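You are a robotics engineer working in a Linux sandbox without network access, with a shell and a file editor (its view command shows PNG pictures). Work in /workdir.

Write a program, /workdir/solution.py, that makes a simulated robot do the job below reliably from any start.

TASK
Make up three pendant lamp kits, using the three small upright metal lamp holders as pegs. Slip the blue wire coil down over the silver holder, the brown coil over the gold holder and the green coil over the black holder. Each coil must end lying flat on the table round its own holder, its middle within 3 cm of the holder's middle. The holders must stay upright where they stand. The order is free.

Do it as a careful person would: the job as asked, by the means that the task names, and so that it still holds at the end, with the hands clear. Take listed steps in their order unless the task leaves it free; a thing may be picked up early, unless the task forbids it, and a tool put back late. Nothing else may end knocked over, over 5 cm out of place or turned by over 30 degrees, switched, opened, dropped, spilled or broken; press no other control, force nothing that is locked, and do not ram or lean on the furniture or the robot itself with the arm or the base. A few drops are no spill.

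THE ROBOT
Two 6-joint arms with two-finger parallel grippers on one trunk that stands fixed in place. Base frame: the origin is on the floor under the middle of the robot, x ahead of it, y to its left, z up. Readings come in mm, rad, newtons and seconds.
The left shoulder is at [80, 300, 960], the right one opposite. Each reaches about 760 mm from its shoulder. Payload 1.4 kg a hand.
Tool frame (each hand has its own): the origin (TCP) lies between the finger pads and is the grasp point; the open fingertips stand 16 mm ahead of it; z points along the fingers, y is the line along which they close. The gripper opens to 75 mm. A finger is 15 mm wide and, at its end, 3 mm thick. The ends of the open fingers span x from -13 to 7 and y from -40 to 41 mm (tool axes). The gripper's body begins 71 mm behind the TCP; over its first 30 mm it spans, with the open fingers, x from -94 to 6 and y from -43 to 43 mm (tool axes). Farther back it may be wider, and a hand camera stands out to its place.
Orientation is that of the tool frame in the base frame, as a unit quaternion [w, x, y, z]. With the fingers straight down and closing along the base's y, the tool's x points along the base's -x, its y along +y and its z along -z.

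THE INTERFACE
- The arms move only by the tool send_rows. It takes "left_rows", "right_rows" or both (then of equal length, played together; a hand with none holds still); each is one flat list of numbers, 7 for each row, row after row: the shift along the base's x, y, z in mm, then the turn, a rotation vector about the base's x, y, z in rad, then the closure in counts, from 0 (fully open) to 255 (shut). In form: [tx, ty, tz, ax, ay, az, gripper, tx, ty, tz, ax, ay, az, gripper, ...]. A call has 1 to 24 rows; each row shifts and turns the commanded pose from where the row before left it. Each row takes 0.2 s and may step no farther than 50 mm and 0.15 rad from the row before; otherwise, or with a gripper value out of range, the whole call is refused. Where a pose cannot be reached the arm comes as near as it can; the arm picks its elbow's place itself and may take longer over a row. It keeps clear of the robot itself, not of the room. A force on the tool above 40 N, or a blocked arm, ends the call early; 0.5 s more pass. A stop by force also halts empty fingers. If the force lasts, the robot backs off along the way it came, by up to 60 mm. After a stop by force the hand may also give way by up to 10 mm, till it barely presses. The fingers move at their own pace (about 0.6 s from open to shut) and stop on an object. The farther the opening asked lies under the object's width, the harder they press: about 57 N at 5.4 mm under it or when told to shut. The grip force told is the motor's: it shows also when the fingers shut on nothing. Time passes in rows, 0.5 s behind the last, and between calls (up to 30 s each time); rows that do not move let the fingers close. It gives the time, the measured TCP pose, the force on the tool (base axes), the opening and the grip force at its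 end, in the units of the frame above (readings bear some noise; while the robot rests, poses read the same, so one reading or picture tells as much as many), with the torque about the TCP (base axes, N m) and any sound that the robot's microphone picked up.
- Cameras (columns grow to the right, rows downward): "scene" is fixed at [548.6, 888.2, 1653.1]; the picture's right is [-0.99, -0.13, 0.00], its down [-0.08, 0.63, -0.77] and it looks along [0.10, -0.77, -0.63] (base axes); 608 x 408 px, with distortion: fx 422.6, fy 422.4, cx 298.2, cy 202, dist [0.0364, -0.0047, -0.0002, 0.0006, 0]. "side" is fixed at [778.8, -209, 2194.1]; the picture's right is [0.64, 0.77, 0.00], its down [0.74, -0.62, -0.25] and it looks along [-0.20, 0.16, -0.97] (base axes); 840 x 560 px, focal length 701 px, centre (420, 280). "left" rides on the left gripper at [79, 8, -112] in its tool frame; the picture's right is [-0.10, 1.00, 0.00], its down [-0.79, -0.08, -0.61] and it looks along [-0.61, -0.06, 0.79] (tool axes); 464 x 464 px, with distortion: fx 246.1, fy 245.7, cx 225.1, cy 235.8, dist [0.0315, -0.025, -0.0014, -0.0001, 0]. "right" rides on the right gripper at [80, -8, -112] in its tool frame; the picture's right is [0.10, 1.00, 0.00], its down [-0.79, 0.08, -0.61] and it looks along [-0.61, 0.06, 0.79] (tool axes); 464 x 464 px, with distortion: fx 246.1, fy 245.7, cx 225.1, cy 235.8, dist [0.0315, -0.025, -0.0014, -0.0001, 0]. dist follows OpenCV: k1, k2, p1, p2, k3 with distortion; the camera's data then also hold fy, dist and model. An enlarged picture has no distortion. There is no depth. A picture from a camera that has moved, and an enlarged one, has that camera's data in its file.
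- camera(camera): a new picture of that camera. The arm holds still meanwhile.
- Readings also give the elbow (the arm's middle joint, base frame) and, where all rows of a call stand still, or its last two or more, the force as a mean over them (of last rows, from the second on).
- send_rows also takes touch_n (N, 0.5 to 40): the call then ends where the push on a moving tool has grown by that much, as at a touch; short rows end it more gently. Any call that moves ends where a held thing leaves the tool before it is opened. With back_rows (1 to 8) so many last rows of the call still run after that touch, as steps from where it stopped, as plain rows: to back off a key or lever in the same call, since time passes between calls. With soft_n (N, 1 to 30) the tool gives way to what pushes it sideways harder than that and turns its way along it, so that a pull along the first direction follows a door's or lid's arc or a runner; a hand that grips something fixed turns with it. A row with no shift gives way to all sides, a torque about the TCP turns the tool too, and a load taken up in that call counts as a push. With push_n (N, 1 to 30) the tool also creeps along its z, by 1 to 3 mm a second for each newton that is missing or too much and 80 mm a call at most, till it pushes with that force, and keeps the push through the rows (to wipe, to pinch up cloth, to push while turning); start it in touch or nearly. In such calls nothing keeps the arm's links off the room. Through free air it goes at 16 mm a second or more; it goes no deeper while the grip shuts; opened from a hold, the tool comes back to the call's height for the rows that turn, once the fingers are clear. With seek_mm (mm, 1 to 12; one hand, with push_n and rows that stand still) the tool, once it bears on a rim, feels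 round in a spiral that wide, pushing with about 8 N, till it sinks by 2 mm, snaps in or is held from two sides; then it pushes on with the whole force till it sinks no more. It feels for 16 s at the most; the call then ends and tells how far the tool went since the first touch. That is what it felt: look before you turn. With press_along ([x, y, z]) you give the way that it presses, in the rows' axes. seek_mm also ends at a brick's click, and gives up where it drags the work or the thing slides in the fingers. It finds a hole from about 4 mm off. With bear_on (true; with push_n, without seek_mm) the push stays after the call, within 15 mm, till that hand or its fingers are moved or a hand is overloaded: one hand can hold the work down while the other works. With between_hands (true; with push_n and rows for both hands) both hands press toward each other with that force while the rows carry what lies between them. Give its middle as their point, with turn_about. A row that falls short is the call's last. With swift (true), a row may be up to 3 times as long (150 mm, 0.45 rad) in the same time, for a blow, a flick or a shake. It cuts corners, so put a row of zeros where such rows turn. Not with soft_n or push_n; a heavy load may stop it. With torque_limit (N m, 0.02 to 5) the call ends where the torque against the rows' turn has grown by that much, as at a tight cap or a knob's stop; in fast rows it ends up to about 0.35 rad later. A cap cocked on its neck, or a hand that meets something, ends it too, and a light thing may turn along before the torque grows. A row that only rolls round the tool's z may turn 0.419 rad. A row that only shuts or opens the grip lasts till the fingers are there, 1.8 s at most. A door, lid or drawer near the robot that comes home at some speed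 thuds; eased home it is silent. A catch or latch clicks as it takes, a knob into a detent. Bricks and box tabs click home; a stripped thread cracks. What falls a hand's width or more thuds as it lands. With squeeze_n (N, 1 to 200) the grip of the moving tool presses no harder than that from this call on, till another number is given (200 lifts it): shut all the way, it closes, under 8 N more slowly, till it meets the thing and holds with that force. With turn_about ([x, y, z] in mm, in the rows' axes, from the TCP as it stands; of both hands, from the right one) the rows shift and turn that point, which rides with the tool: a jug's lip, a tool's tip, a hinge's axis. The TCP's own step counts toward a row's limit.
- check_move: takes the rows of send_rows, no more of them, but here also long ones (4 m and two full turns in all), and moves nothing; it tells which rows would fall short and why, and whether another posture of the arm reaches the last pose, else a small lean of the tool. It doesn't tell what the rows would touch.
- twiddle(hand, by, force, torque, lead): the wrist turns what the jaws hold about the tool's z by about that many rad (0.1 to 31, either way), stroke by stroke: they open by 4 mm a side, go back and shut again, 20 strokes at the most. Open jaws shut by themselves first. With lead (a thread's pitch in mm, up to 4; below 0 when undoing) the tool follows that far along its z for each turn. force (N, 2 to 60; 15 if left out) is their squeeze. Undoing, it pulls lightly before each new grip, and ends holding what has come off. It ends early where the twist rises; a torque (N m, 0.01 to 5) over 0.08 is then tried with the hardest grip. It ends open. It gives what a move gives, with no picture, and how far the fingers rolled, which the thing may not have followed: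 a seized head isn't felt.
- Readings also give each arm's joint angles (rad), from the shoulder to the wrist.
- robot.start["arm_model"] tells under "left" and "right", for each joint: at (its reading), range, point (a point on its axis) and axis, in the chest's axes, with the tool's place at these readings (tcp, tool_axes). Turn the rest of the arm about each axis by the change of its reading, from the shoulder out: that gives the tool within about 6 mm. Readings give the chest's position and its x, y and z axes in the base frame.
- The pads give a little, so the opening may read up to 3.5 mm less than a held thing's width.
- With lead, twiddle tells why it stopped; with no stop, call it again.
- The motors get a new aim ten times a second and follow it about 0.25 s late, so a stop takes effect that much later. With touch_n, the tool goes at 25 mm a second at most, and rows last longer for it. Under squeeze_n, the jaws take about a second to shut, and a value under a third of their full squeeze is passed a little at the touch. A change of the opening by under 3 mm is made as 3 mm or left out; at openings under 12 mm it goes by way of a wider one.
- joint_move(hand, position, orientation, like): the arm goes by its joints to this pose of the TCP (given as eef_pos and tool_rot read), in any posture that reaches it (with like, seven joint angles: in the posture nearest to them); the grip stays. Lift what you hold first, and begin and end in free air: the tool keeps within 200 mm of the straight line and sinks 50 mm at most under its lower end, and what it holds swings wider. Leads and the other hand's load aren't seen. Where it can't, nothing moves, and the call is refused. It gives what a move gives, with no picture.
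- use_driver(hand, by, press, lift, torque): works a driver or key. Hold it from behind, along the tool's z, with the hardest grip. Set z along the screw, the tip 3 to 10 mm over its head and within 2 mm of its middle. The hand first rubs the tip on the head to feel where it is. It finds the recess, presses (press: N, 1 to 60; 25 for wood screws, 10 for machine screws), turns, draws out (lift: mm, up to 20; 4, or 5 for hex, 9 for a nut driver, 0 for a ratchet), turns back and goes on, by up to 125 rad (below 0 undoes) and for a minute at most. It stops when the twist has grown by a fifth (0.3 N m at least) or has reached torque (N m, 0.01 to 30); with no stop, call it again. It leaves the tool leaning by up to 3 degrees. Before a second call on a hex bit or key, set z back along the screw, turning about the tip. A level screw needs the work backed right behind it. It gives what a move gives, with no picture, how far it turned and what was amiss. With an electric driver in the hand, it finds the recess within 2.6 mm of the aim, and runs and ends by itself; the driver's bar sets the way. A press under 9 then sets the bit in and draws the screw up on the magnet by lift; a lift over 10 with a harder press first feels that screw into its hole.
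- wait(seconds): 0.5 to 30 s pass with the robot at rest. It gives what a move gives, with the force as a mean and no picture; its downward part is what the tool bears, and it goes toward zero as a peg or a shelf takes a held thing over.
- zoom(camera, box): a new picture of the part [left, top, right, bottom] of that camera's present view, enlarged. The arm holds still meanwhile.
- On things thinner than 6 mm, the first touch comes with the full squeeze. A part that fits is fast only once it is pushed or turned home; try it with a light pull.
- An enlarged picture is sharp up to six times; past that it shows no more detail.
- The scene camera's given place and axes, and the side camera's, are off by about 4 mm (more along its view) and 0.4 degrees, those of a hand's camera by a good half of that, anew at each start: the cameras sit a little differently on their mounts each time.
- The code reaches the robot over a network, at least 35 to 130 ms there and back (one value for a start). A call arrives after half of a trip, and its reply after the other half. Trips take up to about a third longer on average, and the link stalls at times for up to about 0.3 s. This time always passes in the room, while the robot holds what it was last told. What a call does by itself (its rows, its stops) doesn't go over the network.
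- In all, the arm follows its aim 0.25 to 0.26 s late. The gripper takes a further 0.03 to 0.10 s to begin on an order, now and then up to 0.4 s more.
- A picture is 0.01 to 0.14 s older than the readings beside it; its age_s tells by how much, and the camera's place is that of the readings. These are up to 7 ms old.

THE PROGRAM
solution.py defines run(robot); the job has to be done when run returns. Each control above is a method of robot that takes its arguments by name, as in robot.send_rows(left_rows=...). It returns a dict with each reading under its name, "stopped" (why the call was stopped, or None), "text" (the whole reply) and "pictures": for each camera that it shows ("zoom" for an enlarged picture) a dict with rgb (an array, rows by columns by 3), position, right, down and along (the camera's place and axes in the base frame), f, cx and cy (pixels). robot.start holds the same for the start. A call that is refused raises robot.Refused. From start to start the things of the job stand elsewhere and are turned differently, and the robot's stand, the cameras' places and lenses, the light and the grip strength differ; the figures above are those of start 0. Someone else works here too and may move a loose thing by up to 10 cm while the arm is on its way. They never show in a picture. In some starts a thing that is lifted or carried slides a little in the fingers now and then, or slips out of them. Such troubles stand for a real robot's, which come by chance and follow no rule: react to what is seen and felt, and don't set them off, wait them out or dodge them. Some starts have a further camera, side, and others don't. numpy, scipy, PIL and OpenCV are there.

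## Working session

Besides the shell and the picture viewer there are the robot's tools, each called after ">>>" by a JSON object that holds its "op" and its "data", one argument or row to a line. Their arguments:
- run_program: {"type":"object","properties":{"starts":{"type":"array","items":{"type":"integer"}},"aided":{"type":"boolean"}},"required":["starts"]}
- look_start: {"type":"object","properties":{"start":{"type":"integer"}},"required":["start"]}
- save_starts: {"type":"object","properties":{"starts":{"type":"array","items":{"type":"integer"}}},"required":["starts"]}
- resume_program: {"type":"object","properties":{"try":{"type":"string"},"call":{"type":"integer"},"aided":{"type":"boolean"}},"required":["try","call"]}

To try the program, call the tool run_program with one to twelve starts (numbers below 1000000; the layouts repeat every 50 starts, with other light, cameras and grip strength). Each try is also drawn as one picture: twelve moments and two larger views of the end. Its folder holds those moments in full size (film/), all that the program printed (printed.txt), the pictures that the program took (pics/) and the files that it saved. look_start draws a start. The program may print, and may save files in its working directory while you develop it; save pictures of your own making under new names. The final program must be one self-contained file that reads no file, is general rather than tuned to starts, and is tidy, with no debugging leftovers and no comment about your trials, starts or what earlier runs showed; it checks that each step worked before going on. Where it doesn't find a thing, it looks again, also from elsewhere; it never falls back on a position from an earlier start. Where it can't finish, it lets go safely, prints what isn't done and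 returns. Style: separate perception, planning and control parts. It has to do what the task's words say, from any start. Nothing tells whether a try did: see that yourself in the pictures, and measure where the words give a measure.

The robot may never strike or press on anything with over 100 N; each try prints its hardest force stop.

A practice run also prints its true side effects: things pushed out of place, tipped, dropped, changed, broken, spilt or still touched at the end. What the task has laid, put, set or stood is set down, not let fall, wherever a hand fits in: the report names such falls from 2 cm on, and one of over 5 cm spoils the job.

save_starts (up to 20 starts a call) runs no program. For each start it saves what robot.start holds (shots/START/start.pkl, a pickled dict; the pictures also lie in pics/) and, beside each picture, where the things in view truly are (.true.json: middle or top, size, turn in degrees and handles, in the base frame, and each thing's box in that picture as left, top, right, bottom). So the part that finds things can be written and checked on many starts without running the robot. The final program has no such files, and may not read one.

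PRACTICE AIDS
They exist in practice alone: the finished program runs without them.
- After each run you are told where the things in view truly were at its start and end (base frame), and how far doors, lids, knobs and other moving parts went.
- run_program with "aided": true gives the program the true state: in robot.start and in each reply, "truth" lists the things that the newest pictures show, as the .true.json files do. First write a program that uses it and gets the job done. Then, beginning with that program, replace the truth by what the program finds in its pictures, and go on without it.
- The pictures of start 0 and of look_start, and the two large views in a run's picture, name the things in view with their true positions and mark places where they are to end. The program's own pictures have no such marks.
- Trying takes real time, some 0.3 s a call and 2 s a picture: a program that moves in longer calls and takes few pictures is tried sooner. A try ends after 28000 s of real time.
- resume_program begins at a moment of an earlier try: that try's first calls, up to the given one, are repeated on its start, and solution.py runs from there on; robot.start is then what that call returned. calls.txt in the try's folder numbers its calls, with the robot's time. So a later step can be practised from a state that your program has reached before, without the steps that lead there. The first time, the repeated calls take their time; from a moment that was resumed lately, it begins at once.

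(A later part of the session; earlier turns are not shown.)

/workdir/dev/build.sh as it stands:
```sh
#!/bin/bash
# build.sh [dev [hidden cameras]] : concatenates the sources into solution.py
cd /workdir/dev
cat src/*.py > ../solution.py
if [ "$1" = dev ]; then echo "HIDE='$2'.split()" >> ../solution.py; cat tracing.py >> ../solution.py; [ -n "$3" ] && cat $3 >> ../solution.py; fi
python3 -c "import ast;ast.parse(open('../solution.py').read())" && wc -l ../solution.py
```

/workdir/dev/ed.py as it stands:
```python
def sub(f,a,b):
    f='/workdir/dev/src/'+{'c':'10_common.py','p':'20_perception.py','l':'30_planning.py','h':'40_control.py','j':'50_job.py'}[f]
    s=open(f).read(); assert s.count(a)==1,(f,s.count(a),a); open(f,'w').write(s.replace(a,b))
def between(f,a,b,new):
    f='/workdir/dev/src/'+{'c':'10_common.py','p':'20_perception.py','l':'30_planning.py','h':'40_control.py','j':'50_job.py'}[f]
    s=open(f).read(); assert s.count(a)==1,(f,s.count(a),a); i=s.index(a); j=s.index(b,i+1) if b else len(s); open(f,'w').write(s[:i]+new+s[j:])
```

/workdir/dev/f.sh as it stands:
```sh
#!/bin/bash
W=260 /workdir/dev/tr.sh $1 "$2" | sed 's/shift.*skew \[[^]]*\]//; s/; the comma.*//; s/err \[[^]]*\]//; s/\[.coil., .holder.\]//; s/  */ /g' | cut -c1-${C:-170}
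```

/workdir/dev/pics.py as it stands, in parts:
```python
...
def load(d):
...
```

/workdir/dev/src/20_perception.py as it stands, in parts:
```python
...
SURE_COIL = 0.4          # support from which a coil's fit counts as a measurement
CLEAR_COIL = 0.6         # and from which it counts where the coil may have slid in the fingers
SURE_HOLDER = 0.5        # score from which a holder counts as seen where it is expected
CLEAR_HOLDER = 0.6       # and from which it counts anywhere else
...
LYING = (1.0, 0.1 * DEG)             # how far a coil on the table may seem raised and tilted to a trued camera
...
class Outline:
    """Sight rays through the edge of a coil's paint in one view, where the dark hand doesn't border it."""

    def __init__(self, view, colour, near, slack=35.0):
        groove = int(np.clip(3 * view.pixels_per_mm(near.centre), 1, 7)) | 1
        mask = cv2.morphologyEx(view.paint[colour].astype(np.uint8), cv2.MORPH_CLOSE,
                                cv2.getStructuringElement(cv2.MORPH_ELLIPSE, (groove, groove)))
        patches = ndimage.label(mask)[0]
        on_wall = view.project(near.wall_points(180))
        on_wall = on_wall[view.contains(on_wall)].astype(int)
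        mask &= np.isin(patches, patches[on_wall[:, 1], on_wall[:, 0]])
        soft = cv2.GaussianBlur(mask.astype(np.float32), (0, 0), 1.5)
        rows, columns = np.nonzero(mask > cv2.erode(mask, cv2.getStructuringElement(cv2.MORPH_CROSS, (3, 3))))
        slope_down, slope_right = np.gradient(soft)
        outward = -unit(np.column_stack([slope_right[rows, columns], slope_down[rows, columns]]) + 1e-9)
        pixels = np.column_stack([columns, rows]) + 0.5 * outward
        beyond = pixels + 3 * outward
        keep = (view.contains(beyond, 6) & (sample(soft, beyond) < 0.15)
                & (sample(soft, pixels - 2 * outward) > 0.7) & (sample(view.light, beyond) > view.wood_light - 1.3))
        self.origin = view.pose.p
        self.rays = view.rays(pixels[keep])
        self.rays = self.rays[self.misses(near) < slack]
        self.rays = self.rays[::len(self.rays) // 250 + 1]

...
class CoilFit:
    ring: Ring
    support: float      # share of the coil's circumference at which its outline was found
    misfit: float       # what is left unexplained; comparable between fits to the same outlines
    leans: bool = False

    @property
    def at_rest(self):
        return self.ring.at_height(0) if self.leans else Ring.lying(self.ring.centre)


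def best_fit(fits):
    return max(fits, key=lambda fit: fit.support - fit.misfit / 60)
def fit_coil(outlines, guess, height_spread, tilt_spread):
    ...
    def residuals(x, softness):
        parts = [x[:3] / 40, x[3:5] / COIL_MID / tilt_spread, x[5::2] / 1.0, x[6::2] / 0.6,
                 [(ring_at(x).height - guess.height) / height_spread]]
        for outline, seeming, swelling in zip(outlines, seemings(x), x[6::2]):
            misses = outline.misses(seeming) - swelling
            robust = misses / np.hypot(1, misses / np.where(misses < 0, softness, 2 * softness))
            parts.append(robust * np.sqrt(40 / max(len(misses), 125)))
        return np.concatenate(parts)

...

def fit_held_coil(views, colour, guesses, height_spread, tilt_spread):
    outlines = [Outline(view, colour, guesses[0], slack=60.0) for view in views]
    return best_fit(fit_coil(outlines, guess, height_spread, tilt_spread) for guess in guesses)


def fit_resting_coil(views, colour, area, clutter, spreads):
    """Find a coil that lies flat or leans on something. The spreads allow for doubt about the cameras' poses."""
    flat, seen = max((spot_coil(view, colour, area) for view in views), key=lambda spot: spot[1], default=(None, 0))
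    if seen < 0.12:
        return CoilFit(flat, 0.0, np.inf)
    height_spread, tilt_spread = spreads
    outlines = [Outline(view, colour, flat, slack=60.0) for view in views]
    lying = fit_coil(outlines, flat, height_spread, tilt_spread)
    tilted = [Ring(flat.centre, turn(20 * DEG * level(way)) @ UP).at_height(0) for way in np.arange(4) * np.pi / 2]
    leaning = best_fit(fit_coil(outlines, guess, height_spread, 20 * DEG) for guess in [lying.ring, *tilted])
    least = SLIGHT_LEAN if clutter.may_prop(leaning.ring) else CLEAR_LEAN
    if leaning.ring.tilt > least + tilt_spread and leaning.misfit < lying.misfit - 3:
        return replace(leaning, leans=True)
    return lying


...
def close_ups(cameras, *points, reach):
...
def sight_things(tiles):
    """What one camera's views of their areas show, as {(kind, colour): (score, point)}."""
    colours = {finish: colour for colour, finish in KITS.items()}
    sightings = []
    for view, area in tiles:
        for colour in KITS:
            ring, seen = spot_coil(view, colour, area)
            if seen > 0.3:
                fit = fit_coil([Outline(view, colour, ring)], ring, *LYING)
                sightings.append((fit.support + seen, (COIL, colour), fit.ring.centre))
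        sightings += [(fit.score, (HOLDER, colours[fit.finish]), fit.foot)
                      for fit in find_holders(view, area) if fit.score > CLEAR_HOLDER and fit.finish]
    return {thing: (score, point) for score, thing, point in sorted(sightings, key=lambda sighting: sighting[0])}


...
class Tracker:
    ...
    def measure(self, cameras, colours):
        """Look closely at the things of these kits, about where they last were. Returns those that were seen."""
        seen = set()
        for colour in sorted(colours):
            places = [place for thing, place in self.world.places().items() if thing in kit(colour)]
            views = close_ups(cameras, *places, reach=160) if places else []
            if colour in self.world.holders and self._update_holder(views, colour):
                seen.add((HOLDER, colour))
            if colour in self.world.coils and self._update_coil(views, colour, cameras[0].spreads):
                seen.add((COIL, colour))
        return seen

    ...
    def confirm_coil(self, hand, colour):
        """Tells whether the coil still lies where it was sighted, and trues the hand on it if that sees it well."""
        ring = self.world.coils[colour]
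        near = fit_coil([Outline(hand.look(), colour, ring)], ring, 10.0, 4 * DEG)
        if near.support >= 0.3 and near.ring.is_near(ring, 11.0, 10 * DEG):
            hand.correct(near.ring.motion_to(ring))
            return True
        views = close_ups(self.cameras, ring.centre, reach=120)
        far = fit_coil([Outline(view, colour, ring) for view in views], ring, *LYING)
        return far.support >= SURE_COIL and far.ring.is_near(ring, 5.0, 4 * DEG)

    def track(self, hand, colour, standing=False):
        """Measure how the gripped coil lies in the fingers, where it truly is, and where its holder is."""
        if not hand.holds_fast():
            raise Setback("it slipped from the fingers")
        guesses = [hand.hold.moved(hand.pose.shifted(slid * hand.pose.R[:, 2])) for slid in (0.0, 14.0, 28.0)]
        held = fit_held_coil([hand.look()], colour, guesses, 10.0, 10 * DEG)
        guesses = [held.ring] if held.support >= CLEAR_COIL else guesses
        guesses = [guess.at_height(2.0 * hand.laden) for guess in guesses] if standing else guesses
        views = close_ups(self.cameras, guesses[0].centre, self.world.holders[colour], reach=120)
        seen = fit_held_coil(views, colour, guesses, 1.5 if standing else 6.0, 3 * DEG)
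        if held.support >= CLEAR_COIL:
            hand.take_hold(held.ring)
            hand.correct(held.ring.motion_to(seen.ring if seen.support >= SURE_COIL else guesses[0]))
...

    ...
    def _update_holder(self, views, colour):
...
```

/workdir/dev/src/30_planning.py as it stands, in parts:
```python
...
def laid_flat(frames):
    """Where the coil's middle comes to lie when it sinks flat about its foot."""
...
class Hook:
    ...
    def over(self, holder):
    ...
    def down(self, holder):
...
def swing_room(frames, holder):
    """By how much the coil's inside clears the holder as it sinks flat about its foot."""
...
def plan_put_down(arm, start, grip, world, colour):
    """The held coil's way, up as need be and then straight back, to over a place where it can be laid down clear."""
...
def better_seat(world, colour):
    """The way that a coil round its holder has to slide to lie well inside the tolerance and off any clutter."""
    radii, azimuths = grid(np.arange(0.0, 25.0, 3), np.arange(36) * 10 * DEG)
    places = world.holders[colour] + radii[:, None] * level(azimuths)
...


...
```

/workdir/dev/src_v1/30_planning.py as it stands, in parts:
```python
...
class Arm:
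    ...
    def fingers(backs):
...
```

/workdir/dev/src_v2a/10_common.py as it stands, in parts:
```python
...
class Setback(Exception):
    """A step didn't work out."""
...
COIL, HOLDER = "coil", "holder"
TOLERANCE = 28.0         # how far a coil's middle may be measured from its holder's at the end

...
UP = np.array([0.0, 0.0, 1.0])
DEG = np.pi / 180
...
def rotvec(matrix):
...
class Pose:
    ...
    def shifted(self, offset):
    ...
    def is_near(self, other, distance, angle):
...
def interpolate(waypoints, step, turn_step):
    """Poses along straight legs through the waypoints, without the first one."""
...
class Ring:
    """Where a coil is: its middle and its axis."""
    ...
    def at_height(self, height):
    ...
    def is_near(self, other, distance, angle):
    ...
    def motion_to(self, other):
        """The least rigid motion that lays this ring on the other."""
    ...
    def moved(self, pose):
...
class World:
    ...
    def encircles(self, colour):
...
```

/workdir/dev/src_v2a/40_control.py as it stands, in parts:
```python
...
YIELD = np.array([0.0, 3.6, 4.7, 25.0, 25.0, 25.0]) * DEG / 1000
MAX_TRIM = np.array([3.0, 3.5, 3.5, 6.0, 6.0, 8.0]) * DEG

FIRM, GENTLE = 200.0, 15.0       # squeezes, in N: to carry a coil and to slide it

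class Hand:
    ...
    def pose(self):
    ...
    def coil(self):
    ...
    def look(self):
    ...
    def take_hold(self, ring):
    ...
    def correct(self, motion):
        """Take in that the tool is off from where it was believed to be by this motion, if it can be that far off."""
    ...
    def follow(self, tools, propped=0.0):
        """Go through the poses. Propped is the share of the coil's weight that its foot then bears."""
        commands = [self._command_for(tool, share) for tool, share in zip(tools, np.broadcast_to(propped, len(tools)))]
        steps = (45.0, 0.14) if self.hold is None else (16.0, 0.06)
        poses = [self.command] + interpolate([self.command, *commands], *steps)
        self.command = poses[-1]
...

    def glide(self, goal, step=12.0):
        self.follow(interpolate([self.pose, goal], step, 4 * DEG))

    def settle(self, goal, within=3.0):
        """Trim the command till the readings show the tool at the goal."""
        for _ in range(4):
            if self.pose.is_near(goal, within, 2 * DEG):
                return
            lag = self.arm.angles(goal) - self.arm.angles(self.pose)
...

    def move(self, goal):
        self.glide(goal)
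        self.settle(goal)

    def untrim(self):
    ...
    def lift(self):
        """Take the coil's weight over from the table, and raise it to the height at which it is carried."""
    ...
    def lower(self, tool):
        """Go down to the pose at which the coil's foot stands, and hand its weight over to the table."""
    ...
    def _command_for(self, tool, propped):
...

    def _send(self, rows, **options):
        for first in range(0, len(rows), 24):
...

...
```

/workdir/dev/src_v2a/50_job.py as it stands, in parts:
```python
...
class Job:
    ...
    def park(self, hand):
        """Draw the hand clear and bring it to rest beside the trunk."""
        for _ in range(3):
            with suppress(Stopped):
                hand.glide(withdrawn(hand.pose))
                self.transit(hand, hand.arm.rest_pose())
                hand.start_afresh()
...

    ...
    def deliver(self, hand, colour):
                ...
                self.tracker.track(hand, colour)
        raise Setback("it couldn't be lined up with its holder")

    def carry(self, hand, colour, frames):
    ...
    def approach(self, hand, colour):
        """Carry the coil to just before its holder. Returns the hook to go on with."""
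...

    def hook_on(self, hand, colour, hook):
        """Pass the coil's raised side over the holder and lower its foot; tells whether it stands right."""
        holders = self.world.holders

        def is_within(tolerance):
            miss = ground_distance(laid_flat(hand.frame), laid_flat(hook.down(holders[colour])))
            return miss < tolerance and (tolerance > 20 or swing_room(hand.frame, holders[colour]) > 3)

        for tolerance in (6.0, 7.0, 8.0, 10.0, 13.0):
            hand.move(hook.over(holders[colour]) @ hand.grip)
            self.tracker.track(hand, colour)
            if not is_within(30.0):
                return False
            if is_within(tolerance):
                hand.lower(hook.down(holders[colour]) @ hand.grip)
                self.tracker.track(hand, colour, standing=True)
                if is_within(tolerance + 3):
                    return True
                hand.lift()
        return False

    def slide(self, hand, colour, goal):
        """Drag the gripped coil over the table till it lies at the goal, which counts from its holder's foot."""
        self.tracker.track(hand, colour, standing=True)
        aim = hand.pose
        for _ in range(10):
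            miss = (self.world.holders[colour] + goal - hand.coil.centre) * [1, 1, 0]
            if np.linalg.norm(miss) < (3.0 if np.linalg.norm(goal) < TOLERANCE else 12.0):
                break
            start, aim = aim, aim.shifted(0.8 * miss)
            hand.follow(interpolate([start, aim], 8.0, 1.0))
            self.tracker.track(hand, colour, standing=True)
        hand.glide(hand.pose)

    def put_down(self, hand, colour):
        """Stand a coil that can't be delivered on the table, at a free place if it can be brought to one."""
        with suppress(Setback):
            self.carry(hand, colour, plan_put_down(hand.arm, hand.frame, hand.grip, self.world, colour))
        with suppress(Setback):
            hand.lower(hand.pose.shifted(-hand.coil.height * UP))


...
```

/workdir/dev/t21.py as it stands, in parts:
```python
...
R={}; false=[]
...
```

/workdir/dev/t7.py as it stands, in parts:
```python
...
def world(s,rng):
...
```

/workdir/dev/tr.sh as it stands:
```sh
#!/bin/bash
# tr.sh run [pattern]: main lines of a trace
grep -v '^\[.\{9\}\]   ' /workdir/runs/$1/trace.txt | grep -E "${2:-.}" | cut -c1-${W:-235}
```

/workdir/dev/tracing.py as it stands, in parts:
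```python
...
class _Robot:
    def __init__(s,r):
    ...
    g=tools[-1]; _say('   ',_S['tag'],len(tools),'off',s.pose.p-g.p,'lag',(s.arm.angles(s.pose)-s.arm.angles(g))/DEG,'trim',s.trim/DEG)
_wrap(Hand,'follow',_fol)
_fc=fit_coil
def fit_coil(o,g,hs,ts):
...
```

```bash
cd /workdir/dev; cat > /tmp/e.py <<'E'
import sys; sys.path.insert(0,'/workdir/dev')
from ed import *
sub('c','TOLERANCE = 28.0 ','TOLERANCE = 24.5 ')
sub('p','''CLEAR_COIL = 0.6         # and from which it counts where the coil may have slid in the fingers
''','')
between('p','def fit_held_coil(','def fit_resting_coil(','''def fit_expected_coil(views, colour, guess, height_spread, tilt_spread):
    return fit_coil([Outline(view, colour, guess, slack=50.0) for view in views], guess, height_spread, tilt_spread)


def fit_held_coil(view, colour, expected, along):
    """Find the gripped coil in the hand's view. It may have slid along the fingers."""
    outlines = [Outline(view, colour, expected, slack=60.0)]
    guesses = [Ring(expected.centre + slid * along, expected.normal) for slid in (0.0, 14.0, 28.0)]
    return best_fit(fit_coil(outlines, guess, 10.0, 10 * DEG) for guess in guesses)


''')
sub('p','''near = fit_coil([Outline(hand.look(), colour, ring)], ring, 10.0, 4 * DEG)''','''near = fit_expected_coil([hand.look()], colour, ring, 10.0, 4 * DEG)''')
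sub('p','''        views = close_ups(self.cameras, ring.centre, reach=120)
        far = fit_coil([Outline(view, colour, ring) for view in views], ring, *LYING)
''','''        far = fit_expected_coil(close_ups(self.cameras, ring.centre, reach=120), colour, ring, *LYING)
''')
sub('p','''fit = fit_coil([Outline(view, colour, ring)], ring, *LYING)''','''fit = fit_expected_coil([view], colour, ring, *LYING)''')
sub('p','def __init__(self, view, colour, near, slack=35.0):','def __init__(self, view, colour, near, slack):')
between('p','''        guesses = [hand.hold.moved(hand.pose.shifted(slid''','''        self._update_holder(views, colour)

    def _update_coil''','''        held = fit_held_coil(hand.look(), colour, hand.coil, hand.pose.R[:, 2])
        if held.support >= SURE_COIL:
            hand.take_hold(held.ring)
        guess = hand.coil.at_height(2.0 * hand.laden) if standing else hand.coil
        views = close_ups(self.cameras, guess.centre, self.world.holders[colour], reach=120)
        seen = fit_expected_coil(views, colour, guess, 1.5 if standing else 3.0, 3 * DEG)
        if max(held.support, seen.support) < SURE_COIL:
            raise Setback("it can't be made out in the fingers")
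        hand.correct(hand.coil.motion_to(seen.ring if seen.support >= SURE_COIL else guess))
''')
sub('l','np.arange(0.0, 25.0, 3), np.arange(36)','np.arange(0.0, 22.0, 3), np.arange(36)')
sub('h','''MAX_TRIM = np.array([3.0, 3.5, 3.5, 6.0, 6.0, 8.0]) * DEG
''','''MAX_TRIM = np.array([3.0, 3.5, 3.5, 6.0, 6.0, 8.0]) * DEG
MAX_LEAD = 58.0          # if the command gets much farther ahead of the tool, the arm counts as blocked
''')
between('h','''        steps = (45.0, 0.14) if''','''    def glide(''','''        self._play(commands)

    def nudge(self, way):
        """Shift the command as it is, so that the arm goes on bearing and pressing as it does."""
        self._play(interpolate([self.command, self.command.shifted(way)], 8.0, 1.0))

''')
sub('h','''    def _send(self, rows, **options):''','''    def _play(self, commands):
        steps = (45.0, 0.14) if self.hold is None else (16.0, 0.06)
        poses = [self.command] + interpolate([self.command, *commands], *steps)
        self.command = poses[-1]
        self._send([[*(b.p - a.p), *rotvec(b.R @ a.R.T), self.closure] for a, b in zip(poses, poses[1:])])

    def _send(self, rows, **options):''')
sub('h','''        commands = [self._command_for(tool, share) for tool, share in zip(tools, np.broadcast_to(propped, len(tools)))]
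        self._play(commands)
''','''        shares = np.broadcast_to(propped, len(tools))
        self._play([self._command_for(tool, share) for tool, share in zip(tools, shares)])
''')
sub('h','''            if self.pose.is_near(goal, within, 2 * DEG):
''','''            if self.pose.is_near(goal, within, 2 * DEG) or np.linalg.norm(self.lead) > MAX_LEAD:
''')
sub('h','''    @property
    def grips(self):''','''    @property
    def lead(self):
        return self.command.p - self.read.p

    @property
    def grips(self):''')
sub('h','''    def move(self, goal):
        self.glide(goal)
        self.settle(goal)
''','''    def move(self, goal, within=3.0):
        self.glide(goal)
        self.settle(goal, within)
''')
between('j','''        for _ in range(4):
            try:
                if self.hook_on''','''        raise Setback("it couldn't be lined up''','''        for _ in range(3):
            if self.hook_on(hand, colour, self.approach(hand, colour)):
                return
''')
between('j','''    def hook_on(''','''        with suppress(Setback):
            hand.lower(hand.pose.shifted''','''    def hook_on(self, hand, colour, hook):
        """Pass the coil's raised side over the holder and stand it on its foot; tells whether it stands right."""
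        holders, goal = self.world.holders, laid_flat(hook.down(np.zeros(3)))
        for tolerance in (8.0, 10.0, 13.0):
            hand.move(hook.over(holders[colour]) @ hand.grip, within=5.0)
            self.tracker.track(hand, colour)
            miss = np.linalg.norm(self.way_to(hand, colour, goal))
            if not tolerance < miss < 30.0:
                break
        if miss > tolerance:
            return False
        hand.lower(hook.down(holders[colour]) @ hand.grip)
        if hand.coil.height < 14.0:
            self.tracker.track(hand, colour, standing=True)
            if (np.linalg.norm(self.way_to(hand, colour, goal)) < 30.0 and self.drag(hand, colour, goal, 4.0) < 12.0
                    and swing_room(hand.frame, holders[colour]) > 3.0):
                return True
        hand.lift()
        self.tracker.track(hand, colour)
        return False

    def slide(self, hand, colour, goal):
        """Move the lying coil to the goal without lifting it."""
        hand.nudge(-3 * UP)
        self.tracker.track(hand, colour, standing=True)
        self.drag(hand, colour, goal, 2.5 if self.world.encircles(colour) else 12.0)
        hand.glide(hand.pose)

    def drag(self, hand, colour, goal, within):
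        """Drag the coil over the table toward the goal while it follows. Returns the distance that is left."""
        for _ in range(6):
            way = self.way_to(hand, colour, goal)
            if np.linalg.norm(way) < within or np.linalg.norm(hand.lead[:2]) > 30.0:
                break
            hand.nudge(0.9 * way)
            self.tracker.track(hand, colour, standing=True)
        return np.linalg.norm(self.way_to(hand, colour, goal))

    def way_to(self, hand, colour, goal):
        """From where the gripped coil would come to lie to the goal, which counts from its holder's foot."""
        return (self.world.holders[colour] + goal - laid_flat(hand.frame)) * [1, 1, 0]

    def put_down(self, hand, colour):
        """Stand a coil that can't be delivered on the table, at a free place if it can be brought to one."""
        for _ in range(4):
            with suppress(Setback):
                if hand.grips:
                    self.carry(hand, colour, plan_put_down(hand.arm, hand.frame, hand.grip, self.world, colour))
                break
''')
E
python3 /tmp/e.py; sed -i "s/^_wrap(Hand,'follow',_fol)/_wrap(Hand,'follow',_fol)\n_wrap(Hand,'nudge',lambda s,r,w:_say('nudge',w,'lead',s.lead))/" tracing.py; ./build.sh dev side; grep -n "CLEAR_COIL\|fit_held_coil" src/*
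```

```text
1778 ../solution.py
src/20_perception.py:209:def fit_held_coil(view, colour, expected, along):
src/20_perception.py:555:        held = fit_held_coil(hand.look(), colour, hand.coil, hand.pose.R[:, 2])
```

>>> {"op": "run_program", "data": {
  "starts": [58,57,63,51],
  "aided": true
}}

```text
start 58: the program ran to its end; ended at 267 s after 186 calls; force stops 0; side effects: none; picture: runs/012_start58/film.png
truly, at the start (base frame, mm): wire coil middle [540.0, 209.0, 895.0], turned 177.0 degrees; store table top [680.0, -50.0, 880.0], turned -90.0 degrees; wire coil middle [543.0, -26.0, 895.0], turned 0.0 degrees; wire coil middle [474.0, -243.0, 895.0], turned 53.0 degrees; lamp holder middle [710.0, -246.0, 911.0], turned -180.0 degrees; lamp holder middle [713.0, 242.0, 911.0], turned -180.0 degrees
truly, at the end (base frame, mm): wire coil middle [719.0, 238.0, 895.0], turned -127.0 degrees; store table top [680.0, -50.0, 880.0], turned -90.0 degrees; wire coil middle [787.0, -42.0, 895.0], turned 13.0 degrees; wire coil middle [706.0, -249.0, 895.0], turned 71.0 degrees
A setback with the blue coil: stopped in row 8 (left hand): the held thing left the tool; the commanded pose is now the measured one.

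start 57: the program ran to its end; ended at 214 s after 144 calls; force stops 0; side effects: none; picture: runs/012_start57/film.png
truly, at the start (base frame, mm): wire coil middle [466.0, 340.0, 895.0], turned -166.0 degrees; store table top [630.0, -50.0, 880.0], turned -90.0 degrees; wire coil middle [455.0, 98.0, 895.0], turned -118.0 degrees; wire coil middle [496.0, -303.0, 895.0], turned 96.0 degrees
truly, at the end (base frame, mm): wire coil middle [759.0, 259.0, 895.0], turned -161.0 degrees; store table top [630.0, -50.0, 880.0], turned -90.0 degrees; wire coil middle [733.0, 39.0, 895.0], turned -138.0 degrees; wire coil middle [776.0, -249.0, 895.0], turned 89.0 degrees

start 63: the program ran to its end; ended at 289 s after 187 calls; force stops 0; side effects: none; picture: runs/012_start63/film.png
truly, at the start (base frame, mm): wire coil middle [469.0, 215.0, 895.0], turned -80.0 degrees; store table top [630.0, -150.0, 880.0], turned -90.0 degrees; wire coil middle [398.0, -111.0, 895.0], turned -89.0 degrees; wire coil middle [448.0, -418.0, 895.0], turned 164.0 degrees; lamp holder middle [571.0, 74.0, 911.0], turned -180.0 degrees; lamp holder middle [727.0, -374.0, 911.0], turned -180.0 degrees
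truly, at the end (base frame, mm): wire coil middle [577.0, 80.0, 895.0], turned -93.0 degrees; store table top [630.0, -150.0, 880.0], turned -90.0 degrees; wire coil middle [769.0, -103.0, 895.0], turned -93.0 degrees; wire coil middle [731.0, -363.0, 895.0], turned 172.0 degrees
A setback with the brown coil: it slid down in the fingers.

start 51: the program ran to its end; ended at 232 s after 147 calls; force stops 0; side effects: none; picture: runs/012_start51/film.png
truly, at the start (base frame, mm): wire coil middle [508.0, 239.0, 895.0], turned 0.0 degrees; store table top [680.0, -100.0, 880.0], turned -90.0 degrees; wire coil middle [564.0, 26.0, 895.0], turned -147.0 degrees; wire coil middle [505.0, -320.0, 895.0], turned -21.0 degrees; lamp holder middle [627.0, 225.0, 911.0], turned -180.0 degrees; lamp holder middle [681.0, -362.0, 911.0], turned -180.0 degrees
truly, at the end (base frame, mm): wire coil middle [634.0, 226.0, 895.0], turned -22.0 degrees; store table top [680.0, -100.0, 880.0], turned -90.0 degrees; wire coil middle [735.0, -126.0, 895.0], turned -116.0 degrees; wire coil middle [685.0, -364.0, 895.0], turned 7.0 degrees; lamp holder middle [681.0, -362.0, 911.0], turned -180.0 degrees; lamp holder middle [627.0, 225.0, 911.0], turned -180.0 degrees
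A setback with the green coil: stopped in row 5 (right hand): the held thing left the tool; the commanded pose is now the measured one.
```

```bash
cd /workdir/dev; python3 summ.py '012*'; python3 rel.py '012*'; for r in 58 57; do W=260 ./tr.sh 012_start$r 'track|nudge|HOOK|TOOK|STOP' | sed 's/shift.*skew \[[^]]*\]//; s/; the comma.*//; s/holder \[[^]]*\]//; s/  */ /g' | cut -c1-150; done
```

```text
012_start51 bl off8 | br off8 | gr off5 hat92 picks 4 slides 0 stops 1 sights 4 tracks 17 surveys 1 gaps ['22.1', '22.1', '22.1', '22.1']  cpu 75
012_start57 bl off15 | br off9 | gr off20 hat76 picks 3 slides 0 stops 0 sights 4 tracks 21 surveys 1 gaps ['22.0', '22.0', '22.0']  cpu 67
012_start58 bl off7 | br off9 | gr off6 picks 4 slides 0 stops 1 sights 6 tracks 26 surveys 1 gaps ['21.9', '21.9', '21.9', '21.9']  cpu 91
012_start63 bl off8 | br off12 | gr off11 hat67 picks 4 slides 0 stops 0 sights 6 tracks 23 surveys 1 gaps ['22.1', '21.9', '22.1', '21.9']  cpu 90
012_start51 bl t35 aim(  8, -0) err( -1, -1) end(  8,  3) mv0 | gr t37 aim(  9, -1) err( -1, -0) end(  5, -1) mv1 | br t31 aim(  3, -2) err( -1, -2) end(  8,  1) mv0
012_start57 bl t38 aim(  9, -2) err( -1,  0) end( 14, -2) mv1 | br t43 aim(  5, -1) err( -2,  2) end(  4, -7) mv1 | gr t48 aim( 10, 12) err(  2,  2) end( 10, 12) mv0
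012_start58 gr t36 aim(  6, -2) err(  1,  3) end( -4, -4) mv1 | bl t36 aim(  7, -1) err( -1,  1) end(  7, -3) mv0 | br t49 aim(  7, -3) err( -1,  2) end(  8, -3) mv1
012_start63 bl t40 aim(  5, -1) err( -1, -0) end(  3,  7) mv0 | br t49 aim(  6, -3) err( -0,  4) end(  3,-11) mv0 | gr t37 aim( 11, 13) err(  1,  3) end( 11, 13) mv0
[ 21 30.4] TOOK green right cost 0.5 heading -15 side -1 lean 8 cant 0 goal None gap 21.9
[ 24 32.2] track ring [ 466.6 -240.3 918.9] tilt 1 h 23 err [-3.4 0.7 3.9] dt 1 RELERR [-0.9 7.7] grip [15.5 -4.2 17.9] -0.01 gap 21.9 sl 127
[ 28 38.2] track ring [ 647.8 -248.4 964.3] tilt 31 h 33 err [-4.2 0.6 5.3] dt 0 RELERR [-1.7 7.1] grip [15.6 -4.5 19.4] -0.02 gap 21.9 sl 84
[ 32 42.0] track ring [ 696.1 -252.2 960.9] tilt 33 h 29 err [-4.9 3.8 7.9] dt 1 RELERR [-2.4 10.3] grip [15.4 -3.8 22.4] -0.01 gap 22.1 sl 51
[ 36 46.4] track* ring [ 702.2 -261.9 935.4] tilt 33 h 2 err [-2.8 -4.9 1.4] dt 0 RELERR [0.2 3.1] grip [14.4 -3.5 22.7] 0.0 gap 21.9 sl 65
[ 37 48.6] nudge [-9.1 6.1 -0. ] lead [-4.1 1.7 -4.9]
[ 39 48.6] track* ring [ 700.6 -261.2 936.7] tilt 35 h 2 err [-2.4 -5.2 1.7] dt -0 RELERR [0.6 1.3] grip [14.8 -4.1 23.9] -0.0 gap 21.9 sl 73
[ 40 51.0] nudge [-8.9 6.7 -0. ] lead [-8.8 6. -4.6]
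[ 42 51.0] track* ring [ 696.5 -259.6 937.5] tilt 36 h 2 err [-2.5 -4.6 2.5] dt 1 RELERR [0. 2.4] grip [15.1 -3.7 23.1] -0.0 gap 21.9 sl 81
[ 43 52.8] nudge [-5.4 4.8 -0. ] lead [-8.4 7.9 -4.2]
[ 45 52.8] track* ring [ 690.7 -255.9 937.4] tilt 36 h 2 err [-2.3 -3.9 2.4] dt 1 RELERR [0.7 3.1] grip [14.5 -3.6 22.9] -0.0 gap 21.9 sl 86
[ 45 52.8] HOOKED True room 17
[ 76 108.7] TOOK blue left cost 2.7 heading 21 side 1 lean 40 cant 0 goal None gap 21.9
[ 77 111.7] STOP/SOUND stopped in row 8 (left hand): the held thing left the tool
[ 94 138.4] TOOK blue left cost 3.1 heading -74 side -1 lean 40 cant 0 goal None gap 21.9
[ 97 140.4] track ring [617.7 152.4 915.6] tilt 2 h 19 err [-1.3 -3.6 -0.4] dt 2 RELERR [-0.8 -0.6] grip [15.5 -0.2 21.2] -0.02 gap 21.9 sl 55
[102 149.6] track ring [665.6 276.9 967.1] tilt 33 h 35 err [-2.4 0.9 5.1] dt 2 RELERR [-1.4 3.9] grip [18.7 6.1 19.2] 0.0 gap 21.9 sl 99
[107 155.2] track ring [657.6 263.2 960.4] tilt 32 h 29 err [-1.4 1.2 6.4] dt 2 RELERR [-0.4 4.2] grip [18.2 4.9 20.1] -0.0 gap 21.9 sl 95
[112 160.1] track ring [699.4 240. 964.9] tilt 32 h 33 err [-1.6 1. 5.9] dt 1 RELERR [-1.6 4.5] grip [18.6 4.4 20. ] 0.0 gap 21.9 sl 46
[116 165.1] track* ring [703.3 237.4 935.6] tilt 34 h 2 err [-0.7 -1.6 2.6] dt 1 RELERR [-0.2 1.9] grip [18.5 4.8 19.7] 0.0 gap 21.9 sl 62
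[117 167.8] nudge [-4.9 4. -0. ] lead [-2.3 1.9 -5.6]
[119 167.8] track* ring [702.6 237.6 936.6] tilt 35 h 2 err [-0.4 -1.4 2.6] dt 1 RELERR [-0.4 1.6] grip [18.2 5. 19.7] 0.0 gap 21.9 sl 67
[120 170.4] nudge [-4.7 4.5 -0. ] lead [-6.6 5.7 -6.1]
[122 170.4] track* ring [701.4 238. 937.6] tilt 36 h 2 err [-0.6 -2. 2.6] dt 1 RELERR [-0.6 1.5] grip [18.2 4.9 19.8] 0.0 gap 21.9 sl 73
[123 173.0] nudge [-4.6 4. -0. ] lead [-9.2 8.4 -5.6]
[125 173.0] track* ring [699.1 239.7 938.4] tilt 37 h 2 err [-0.9 -1.3 3.4] dt 2 RELERR [-0.9 2.2] grip [18.2 5.3 19.4] 0.0 gap 21.9 sl 78
[126 175.6] nudge [-3.2 2.7 -0. ] lead [-9.2 8.8 -5.4]
[128 175.6] track* ring [696.1 242.2 938.2] tilt 36 h 2 err [-0.9 -1.8 3.2] dt 1 RELERR [-0.9 1.2] grip [18. 5.1 19.5] 0.0 gap 21.9 sl 81
[128 175.6] HOOKED True room 18
[147 217.0] TOOK brown right cost 4.1 heading -22 side -1 lean 32 cant 0 goal None gap 21.9
[150 219.2] track ring [536.3 -24.1 917.2] tilt 0 h 22 err [-3.7 1.9 4.2] dt 0 RELERR [-2.7 7.9] grip [17.7 3.8 14.8] 0.01 gap 21.9 sl 59
[153 225.6] track ring [695.4 -37.5 994.2] tilt 51 h 46 err [-3.6 1.5 5.2] dt -1 RELERR [-2.6 7.5] grip [16.6 2.2 16.4] 0.0 gap 21.9 sl 72
[156 228.7] track ring [746.4 -39.8 991.9] tilt 51 h 44 err [-3.6 3.2 6.9] dt -0 RELERR [-2.6 9.2] grip [16.5 2. 16.7] 0.0 gap 21.9 sl 28
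[160 233.6] track* ring [748.2 -47.9 948.4] tilt 49 h 2 err [-1.8 -3.9 1.4] dt -0 RELERR [-0.8 2.1] grip [16.7 3. 16. ] 0.0 gap 21.9 sl 35
[161 235.8] nudge [-1.3 5.9 -0. ] lead [ 7.4 3.7 10.7]
[163 235.8] track* ring [748.8 -48.5 948.3] tilt 48 h 2 err [-1.2 -4.5 1.3] dt -1 RELERR [-0.2 1.5] grip [16.6 2.7 16.4] 0.0 gap 21.9 sl 34
[164 238.1] nudge [-1.6 6.5 -0. ] lead [ 6.1 8.7 11. ]
[166 238.1] track* ring [748.2 -48.1 948.5] tilt 49 h 2 err [-1.8 -4.1 1.5] dt -0 RELERR [-0.8 1.9] grip [17. 3.3 15.6] 0.01 gap 21.9 sl 33
[167 240.3] nudge [-1.4 6.3 -0. ] lead [ 3.8 12.8 10.6]
[169 240.3] track* ring [749. -47. 948.3] tilt 48 h 2 err [-2. -4. 1.3] dt -1 RELERR [-1. 2.] grip [17.1 3.5 15.5] 0.01 gap 21.9 sl 32
[170 242.7] nudge [-1.8 5.5 -0. ] lead [ 2.6 17.8 11.1]
[172 242.7] track* ring [748.6 -46.4 948.6] tilt 49 h 2 err [-1.4 -3.4 0.6] dt -0 RELERR [-0.4 2.6] grip [16.9 2.8 16. ] 0.0 gap 21.9 sl 31
[173 245.0] nudge [-1.8 5.2 -0. ] lead [ 0.7 19.8 10.8]
[175 245.0] track* ring [748.6 -43.8 949. ] tilt 49 h 2 err [-1.4 -3.8 1. ] dt -1 RELERR [-0.4 2.2] grip [16.6 2.6 16.3] 0.0 gap 21.9 sl 31
[176 247.2] nudge [-2.3 3.1 -0. ] lead [-0.9 21.6 10.8]
[178 247.2] track* ring [747.9 -43.4 948.7] tilt 49 h 2 err [-2.1 -4.4 0.7] dt -1 RELERR [-1.1 1.6] grip [16.8 2.8 16.1] 0.0 gap 21.9 sl 32
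[178 247.2] HOOKED True room 18
[ 24 43.7] TOOK blue left cost 0.5 heading -6 side -1 lean 8 cant 0 goal None gap 22.0
[ 27 45.5] track ring [440.6 395.7 918.6] tilt 0 h 24 err [4.6 4.7 1.6] dt 0 RELERR [ 2.1 -0.8] grip [14.7 -3.6 13.5] 0.01 gap 22.0 sl 147
[ 31 52.8] track ring [683.2 278.2 972.3] tilt 36 h 36 err [2.2 8.2 4.3] dt 0 RELERR [-0.3 2.7] grip [14.1 -3.8 13.4] 0.01 gap 22.0 sl 81
[ 34 55.5] track ring [730.5 269. 969.9] tilt 37 h 33 err [ 0.5 10. 5.9] dt -0 RELERR [-2. 4.5] grip [14.1 -3.7 13.3] 0.01 gap 22.0 sl 40
[ 38 59.8] track* ring [733.6 264.2 938.3] tilt 36 h 2 err [1.6 5.2 1.3] dt -1 RELERR [-0.9 -0.3] grip [14.1 -3.4 12.8] 0.01 gap 22.0 sl 52
[ 39 61.7] nudge [-3.6 2.6 -0. ] lead [ 2.6 -0.6 -0.2]
[ 41 61.7] track* ring [733. 264.4 938.8] tilt 37 h 2 err [2. 5.4 0.8] dt -0 RELERR [-0.5 0.4] grip [13.8 -3.5 13.1] 0.01 gap 22.0 sl 56
[ 42 63.7] nudge [-3.6 2.1 -0. ] lead [-0.2 0.6 -0.2]
[ 44 63.7] track* ring [732.4 264.4 939.2] tilt 38 h 2 err [1.4 5.4 1.2] dt -0 RELERR [-1.1 -0.1] grip [13.8 -3.5 13.2] 0.01 gap 22.0 sl 59
[ 45 65.4] nudge [-3.5 2.5 -0. ] lead [-3.1 2.1 -0.4]
[ 47 65.4] track* ring [731.7 264.3 939.6] tilt 38 h 2 err [1.7 5.3 0.6] dt -1 RELERR [-1.3 0.3] grip [14.1 -3.4 13.1] 0.01 gap 22.0 sl 62
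[ 47 65.4] HOOKED True room 20
[ 67 106.7] TOOK brown left cost 1.4 heading -5 side 1 lean 8 cant 0 goal None gap 22.0
[ 70 108.5] track ring [456.7 106.9 919.9] tilt 1 h 24 err [ 4.7 11.9 4.9] dt 1 RELERR [1.7 4.9] grip [18.2 6.6 12.4] 0.01 gap 22.0 sl 102
[ 75 116.1] track ring [668.7 73.3 975.9] tilt 41 h 36 err [ 2.7 12.3 3.9] dt -0 RELERR [-0.3 5.3] grip [18.6 6.5 12.1] 0.0 gap 22.0 sl 70
[ 78 118.7] track ring [712.2 63.2 966.6] tilt 40 h 28 err [ 1.2 13.2 4.6] dt -1 RELERR [-1.3 6.2] grip [18.7 6.6 12.1] 0.01 gap 22.0 sl 29
[ 82 122.8] track* ring [717.5 58.7 942.7] tilt 42 h 2 err [2.5 9.7 1.7] dt -0 RELERR [-1. 2.7] grip [17.9 6.7 12.9] 0.0 gap 22.0 sl 42
[ 83 125.1] nudge [-4.2 4. -0. ] lead [-0.7 4.6 -2.6]
[ 85 125.1] track* ring [716.3 59. 942.9] tilt 42 h 2 err [ 2.3 10. 0.9] dt -1 RELERR [-0.7 3. ] grip [17.7 7.1 13.8] -0.0 gap 22.0 sl 47
[ 86 127.8] nudge [-4. 3.7 -0. ] lead [-4. 7.7 -3. ]
[ 88 127.8] track* ring [715. 59.6 944. ] tilt 43 h 2 err [2. 9.6 2. ] dt -2 RELERR [-1. 2.6] grip [17.8 6.9 13.3] 0.0 gap 22.0 sl 52
[ 89 130.1] nudge [-3.9 3.6 -0. ] lead [-2.8 7.9 -2.7]
[ 91 130.1] track* ring [709.8 62.5 943.8] tilt 43 h 2 err [1.8 9.5 1.8] dt -1 RELERR [-1.2 2.5] grip [18.3 7.1 13.1] 0.0 gap 22.0 sl 57
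[ 91 130.1] HOOKED True room 17
[112 170.0] TOOK green right cost 3.4 heading 29 side 1 lean 16 cant 0 goal None gap 22.0
[115 171.7] track ring [ 501.6 -292.4 914.8] tilt 0 h 20 err [ 5.6 11.6 0.8] dt 0 RELERR [2.6 1.1] grip [15.1 2.9 17.9] -0.0 gap 22.0 sl 110
[120 178.8] track ring [ 701. -260.3 974.1] tilt 40 h 35 err [ 3. 16.7 3.1] dt -0 RELERR [-0. 5.2] grip [15.1 1.8 16.3] 0.01 gap 22.0 sl 70
[123 181.8] track ring [ 743.1 -247.9 967.3] tilt 44 h 25 err [ 1.1 19.1 4.3] dt -0 RELERR [-1.4 8.6] grip [15. 2.2 16.9] 0.0 gap 22.0 sl 44
[127 186.0] track* ring [ 748.3 -253.2 946. ] tilt 46 h 2 err [ 3.3 12.8 1. ] dt 1 RELERR [0.8 2.3] grip [14.7 1.7 16.2] 0.01 gap 22.0 sl 55
[128 188.1] nudge [-5.7 1.6 -0. ] lead [-4. 3.8 -4.7]
[130 188.1] track* ring [ 747.6 -253.9 946.7] tilt 47 h 2 err [ 3.6 13.1 1.7] dt 1 RELERR [1.1 2.6] grip [14.6 1.8 16.4] 0.01 gap 22.0 sl 61
[131 190.3] nudge [-5.9 2. -0. ] lead [-9. 5.4 -5. ]
[133 190.3] track* ring [ 746.2 -254.9 947.7] tilt 48 h 2 err [ 4.2 12.1 1.7] dt 0 RELERR [1.7 1.6] grip [14.1 1.7 16.2] 0.01 gap 22.0 sl 67
[134 192.4] nudge [-6.3 2.6 0. ] lead [-9.2 7.5 -4.8]
[136 192.4] track* ring [ 740.1 -254.3 947.8] tilt 48 h 2 err [ 4.1 12.7 0.8] dt 0 RELERR [1.6 2.2] grip [14.4 1.6 15.9] 0.01 gap 22.0 sl 73
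[136 192.4] HOOKED True room 13
```

```bash
cd /workdir/dev; ./f.sh 012_start63 | sed -n '/TOOK brown/,$p' | grep -v 'measure.*\(blue\|green\)' | head -14; grep -n "sup" ../runs/012_start63/trace.txt | awk -F'[][]' '$2+0>=76 && $2+0<=84' | cut -c1-100
```

```text
[ 82 122.6] TOOK brown right cost 1.9 heading 25 side -1 lean 0 cant 0 goal None gap 21.9
[ 89 127.8] track ring [ 402.2 -104.4 897.4] tilt 1 h 2 dt 1 holder [766. -91.] RELERR [0.2 3.6] grip [16.7 -9.1 43.6] 0.04 gap 21.6 sl 155
[ 89 127.8] deliver SETBACK it slid down in the fingers
[ 92 130.3] track ring [ 402. -105.2 896.5] tilt 1 h 1 dt 1 holder [766. -91.] RELERR [-0. 2.8] grip [15.9 -8.5 45.9] 0.03 gap 21.6 sl 154
[102 152.6] measure scene brown ring [ 397.1 -108.8 894.5] tilt 0 h 0 dt 0 holder [766.5 -91. ] RELERR [-0.4 1.2] tie 90 hat 514 off 370 
[102 152.6] PICK brown right cost 1.8 heading 23 side -1 lean 0 cant 0 goal None
[107 167.7] sight ring [ 397. -108.7 894.5] tilt 0 h 0 dt 0 holder [766.5 -91. ] RELERR [-0.5 1.3] tie 90 
[114 179.1] TOOK brown right cost 1.8 heading 23 side -1 lean 0 cant 0 goal None gap 22.1
[117 181.1] track ring [ 401.6 -101.2 920.2] tilt 2 h 23 dt 1 holder [766.5 -91. ] RELERR [-0.9 5.8] grip [15.8 -8.5 17.4] -0.01 gap 22.1 sl 141
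[122 190.5] track ring [ 696.3 -112.8 977.9] tilt 44 h 36 dt 1 holder [766.5 -91.5] RELERR [-2.2 9.7] grip [16.7 -8.3 15.9] -0.01 gap 22.1 sl 67
[122 190.5] hook heading 24 tilt 44 depth 72 aside 0
[127 195.3] track ring [ 741.4 -100. 969.7] tilt 44 h 27 dt -0 holder [766.5 -91.5] RELERR [-3.1 12.5] grip [15.8 -8. 16.2] -0.02 gap 22.1 sl 30
[131 199.8] track* ring [ 746.7 -108. 946.7] tilt 46 h 2 dt 0 holder [766.5 -91.5] RELERR [-0.8 3.5] grip [15.4 -8.2 16.7] -0.01 gap 21.9 sl 40
[132 202.3] nudge [-5.5 4. -0. ] lead [ -5.1 -1. -12.2]
119:[ 76 111.8]       fit [211] sup 0.96 mis 17 [0.5 0.6 0.2] 0.0
124:[ 80 119.4]       fit [232] sup 0.71 mis 15 [1.3 1.4 2.1] 0.4
```

```bash
cd /workdir/dev; cat > /tmp/e.py <<'E'
import sys; sys.path.insert(0,'/workdir/dev')
from ed import *
sub('p','hand.coil.at_height(2.0 * hand.laden) if standing','hand.coil.at_height(0) if standing')
sub('p','x[5::2] / 1.0','x[5::2] / 1.5')
sub('j','self.drag(hand, colour, goal, 4.0) < 12.0','self.drag(hand, colour, goal, 5.5) < 12.0')
E
python3 /tmp/e.py; ./build.sh dev; cat t7.py; python3 - <<'E'
import pickle,numpy as np
np.set_printoptions(precision=0,suppress=True,linewidth=200)
L=pickle.load(open('/workdir/dev/layouts.pkl','rb')); print(type(L),len(L)); x=L[0] if isinstance(L,list) else next(iter(L.values())); print(str(x)[:600])
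E
```

```text
1778 ../solution.py
from lib import *
import json,glob,sys
lay=pickle.load(open('layouts.pkl','rb'))
st=pickle.load(open('../shots/0/start.pkl','rb'))
arms=[Arm(st,n) for n in('left','right')]
def world(s,rng):
    L=lay[s]; C=Clutter(); g=table_grid(C.AREA,C.STEP,880.)
    T=[o for f in glob.glob(f'../shots/{s}/**/*.true.json',recursive=True) for o in json.load(open(f))['things']]
    c=np.array([o for o in T if 'table' in o['name']][0]['top'][:2])+[160,-420]
    solid=(((g[...,:2]-c)/[112.5,143])**2).sum(-1)<1; C.map=C._distance_from(solid)-C._distance_from(~solid)
    w=World(C); w.coils={c:Ring.lying(p) for c,p in L['coils'].items()}; w.holders={c:np.array([*p,880.]) for c,p in L['holders'].items()}
    w.ties={c:rng.uniform(0,np.pi) for c in KITS}
    return w
def desc(p):
    z=p.grip.R[:,2]; return f'{p.colour[:2]} {p.arm.name[0]} c{p.cost:.1f} s{np.sign(p.grip.R[0,1]):.0f} l{abs(np.arcsin(z[1]))/DEG:.0f} k{np.arctan2(z[0],-z[2])/DEG:.0f} h{p.heading/DEG:.0f}'
if __name__=='__main__':
  rng=np.random.default_rng(0)
  for s in lay:
    w=world(s,rng); out=[]; t=time.time()
    while True:
        p=cheapest(plan_move(arms,w,c) for c in KITS if not w.is_seated(c))
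        if p is None or len(out)>4: break
        c=plan_carry(p.arm,lifted(frame_on(w.coils[p.colour],level(p.heading))),p.grip,w,p.colour); h=w.holders[p.colour]
        sl=p.arm.chain.solve(c.hook.over(h)@p.grip)[1]
        out.append(f'{desc(p)}>{c.hook.heading/DEG:.0f} a{c.hook.tilt/DEG:.0f} d{c.hook.depth:.0f},{c.hook.aside:.0f} sl{sl:.0f} z{c.frames[0].p[2]-880:.0f}'.replace(' k0','').replace(' z30','')+(f' hat{w.clutter.distance(laid_flat(c.hook.down(h))):.0f}' if w.clutter.distance(h)<95 else '')+' |')
        w.coils[p.colour]=Ring.lying(laid_flat(c.hook.down(h)))
    print(s,*out,'' if len(out)==3 else 'FAIL',f'{time.time()-t:.0f}s')
<class 'dict'> 20
{'coils': {'blue': [559.0, 102.0], 'brown': [487.0, -95.0], 'green': [507.0, -322.0]}, 'holders': {'blue': [698.0, 96.0], 'brown': [613.0, -76.0], 'green': [643.0, -334.0]}}
```

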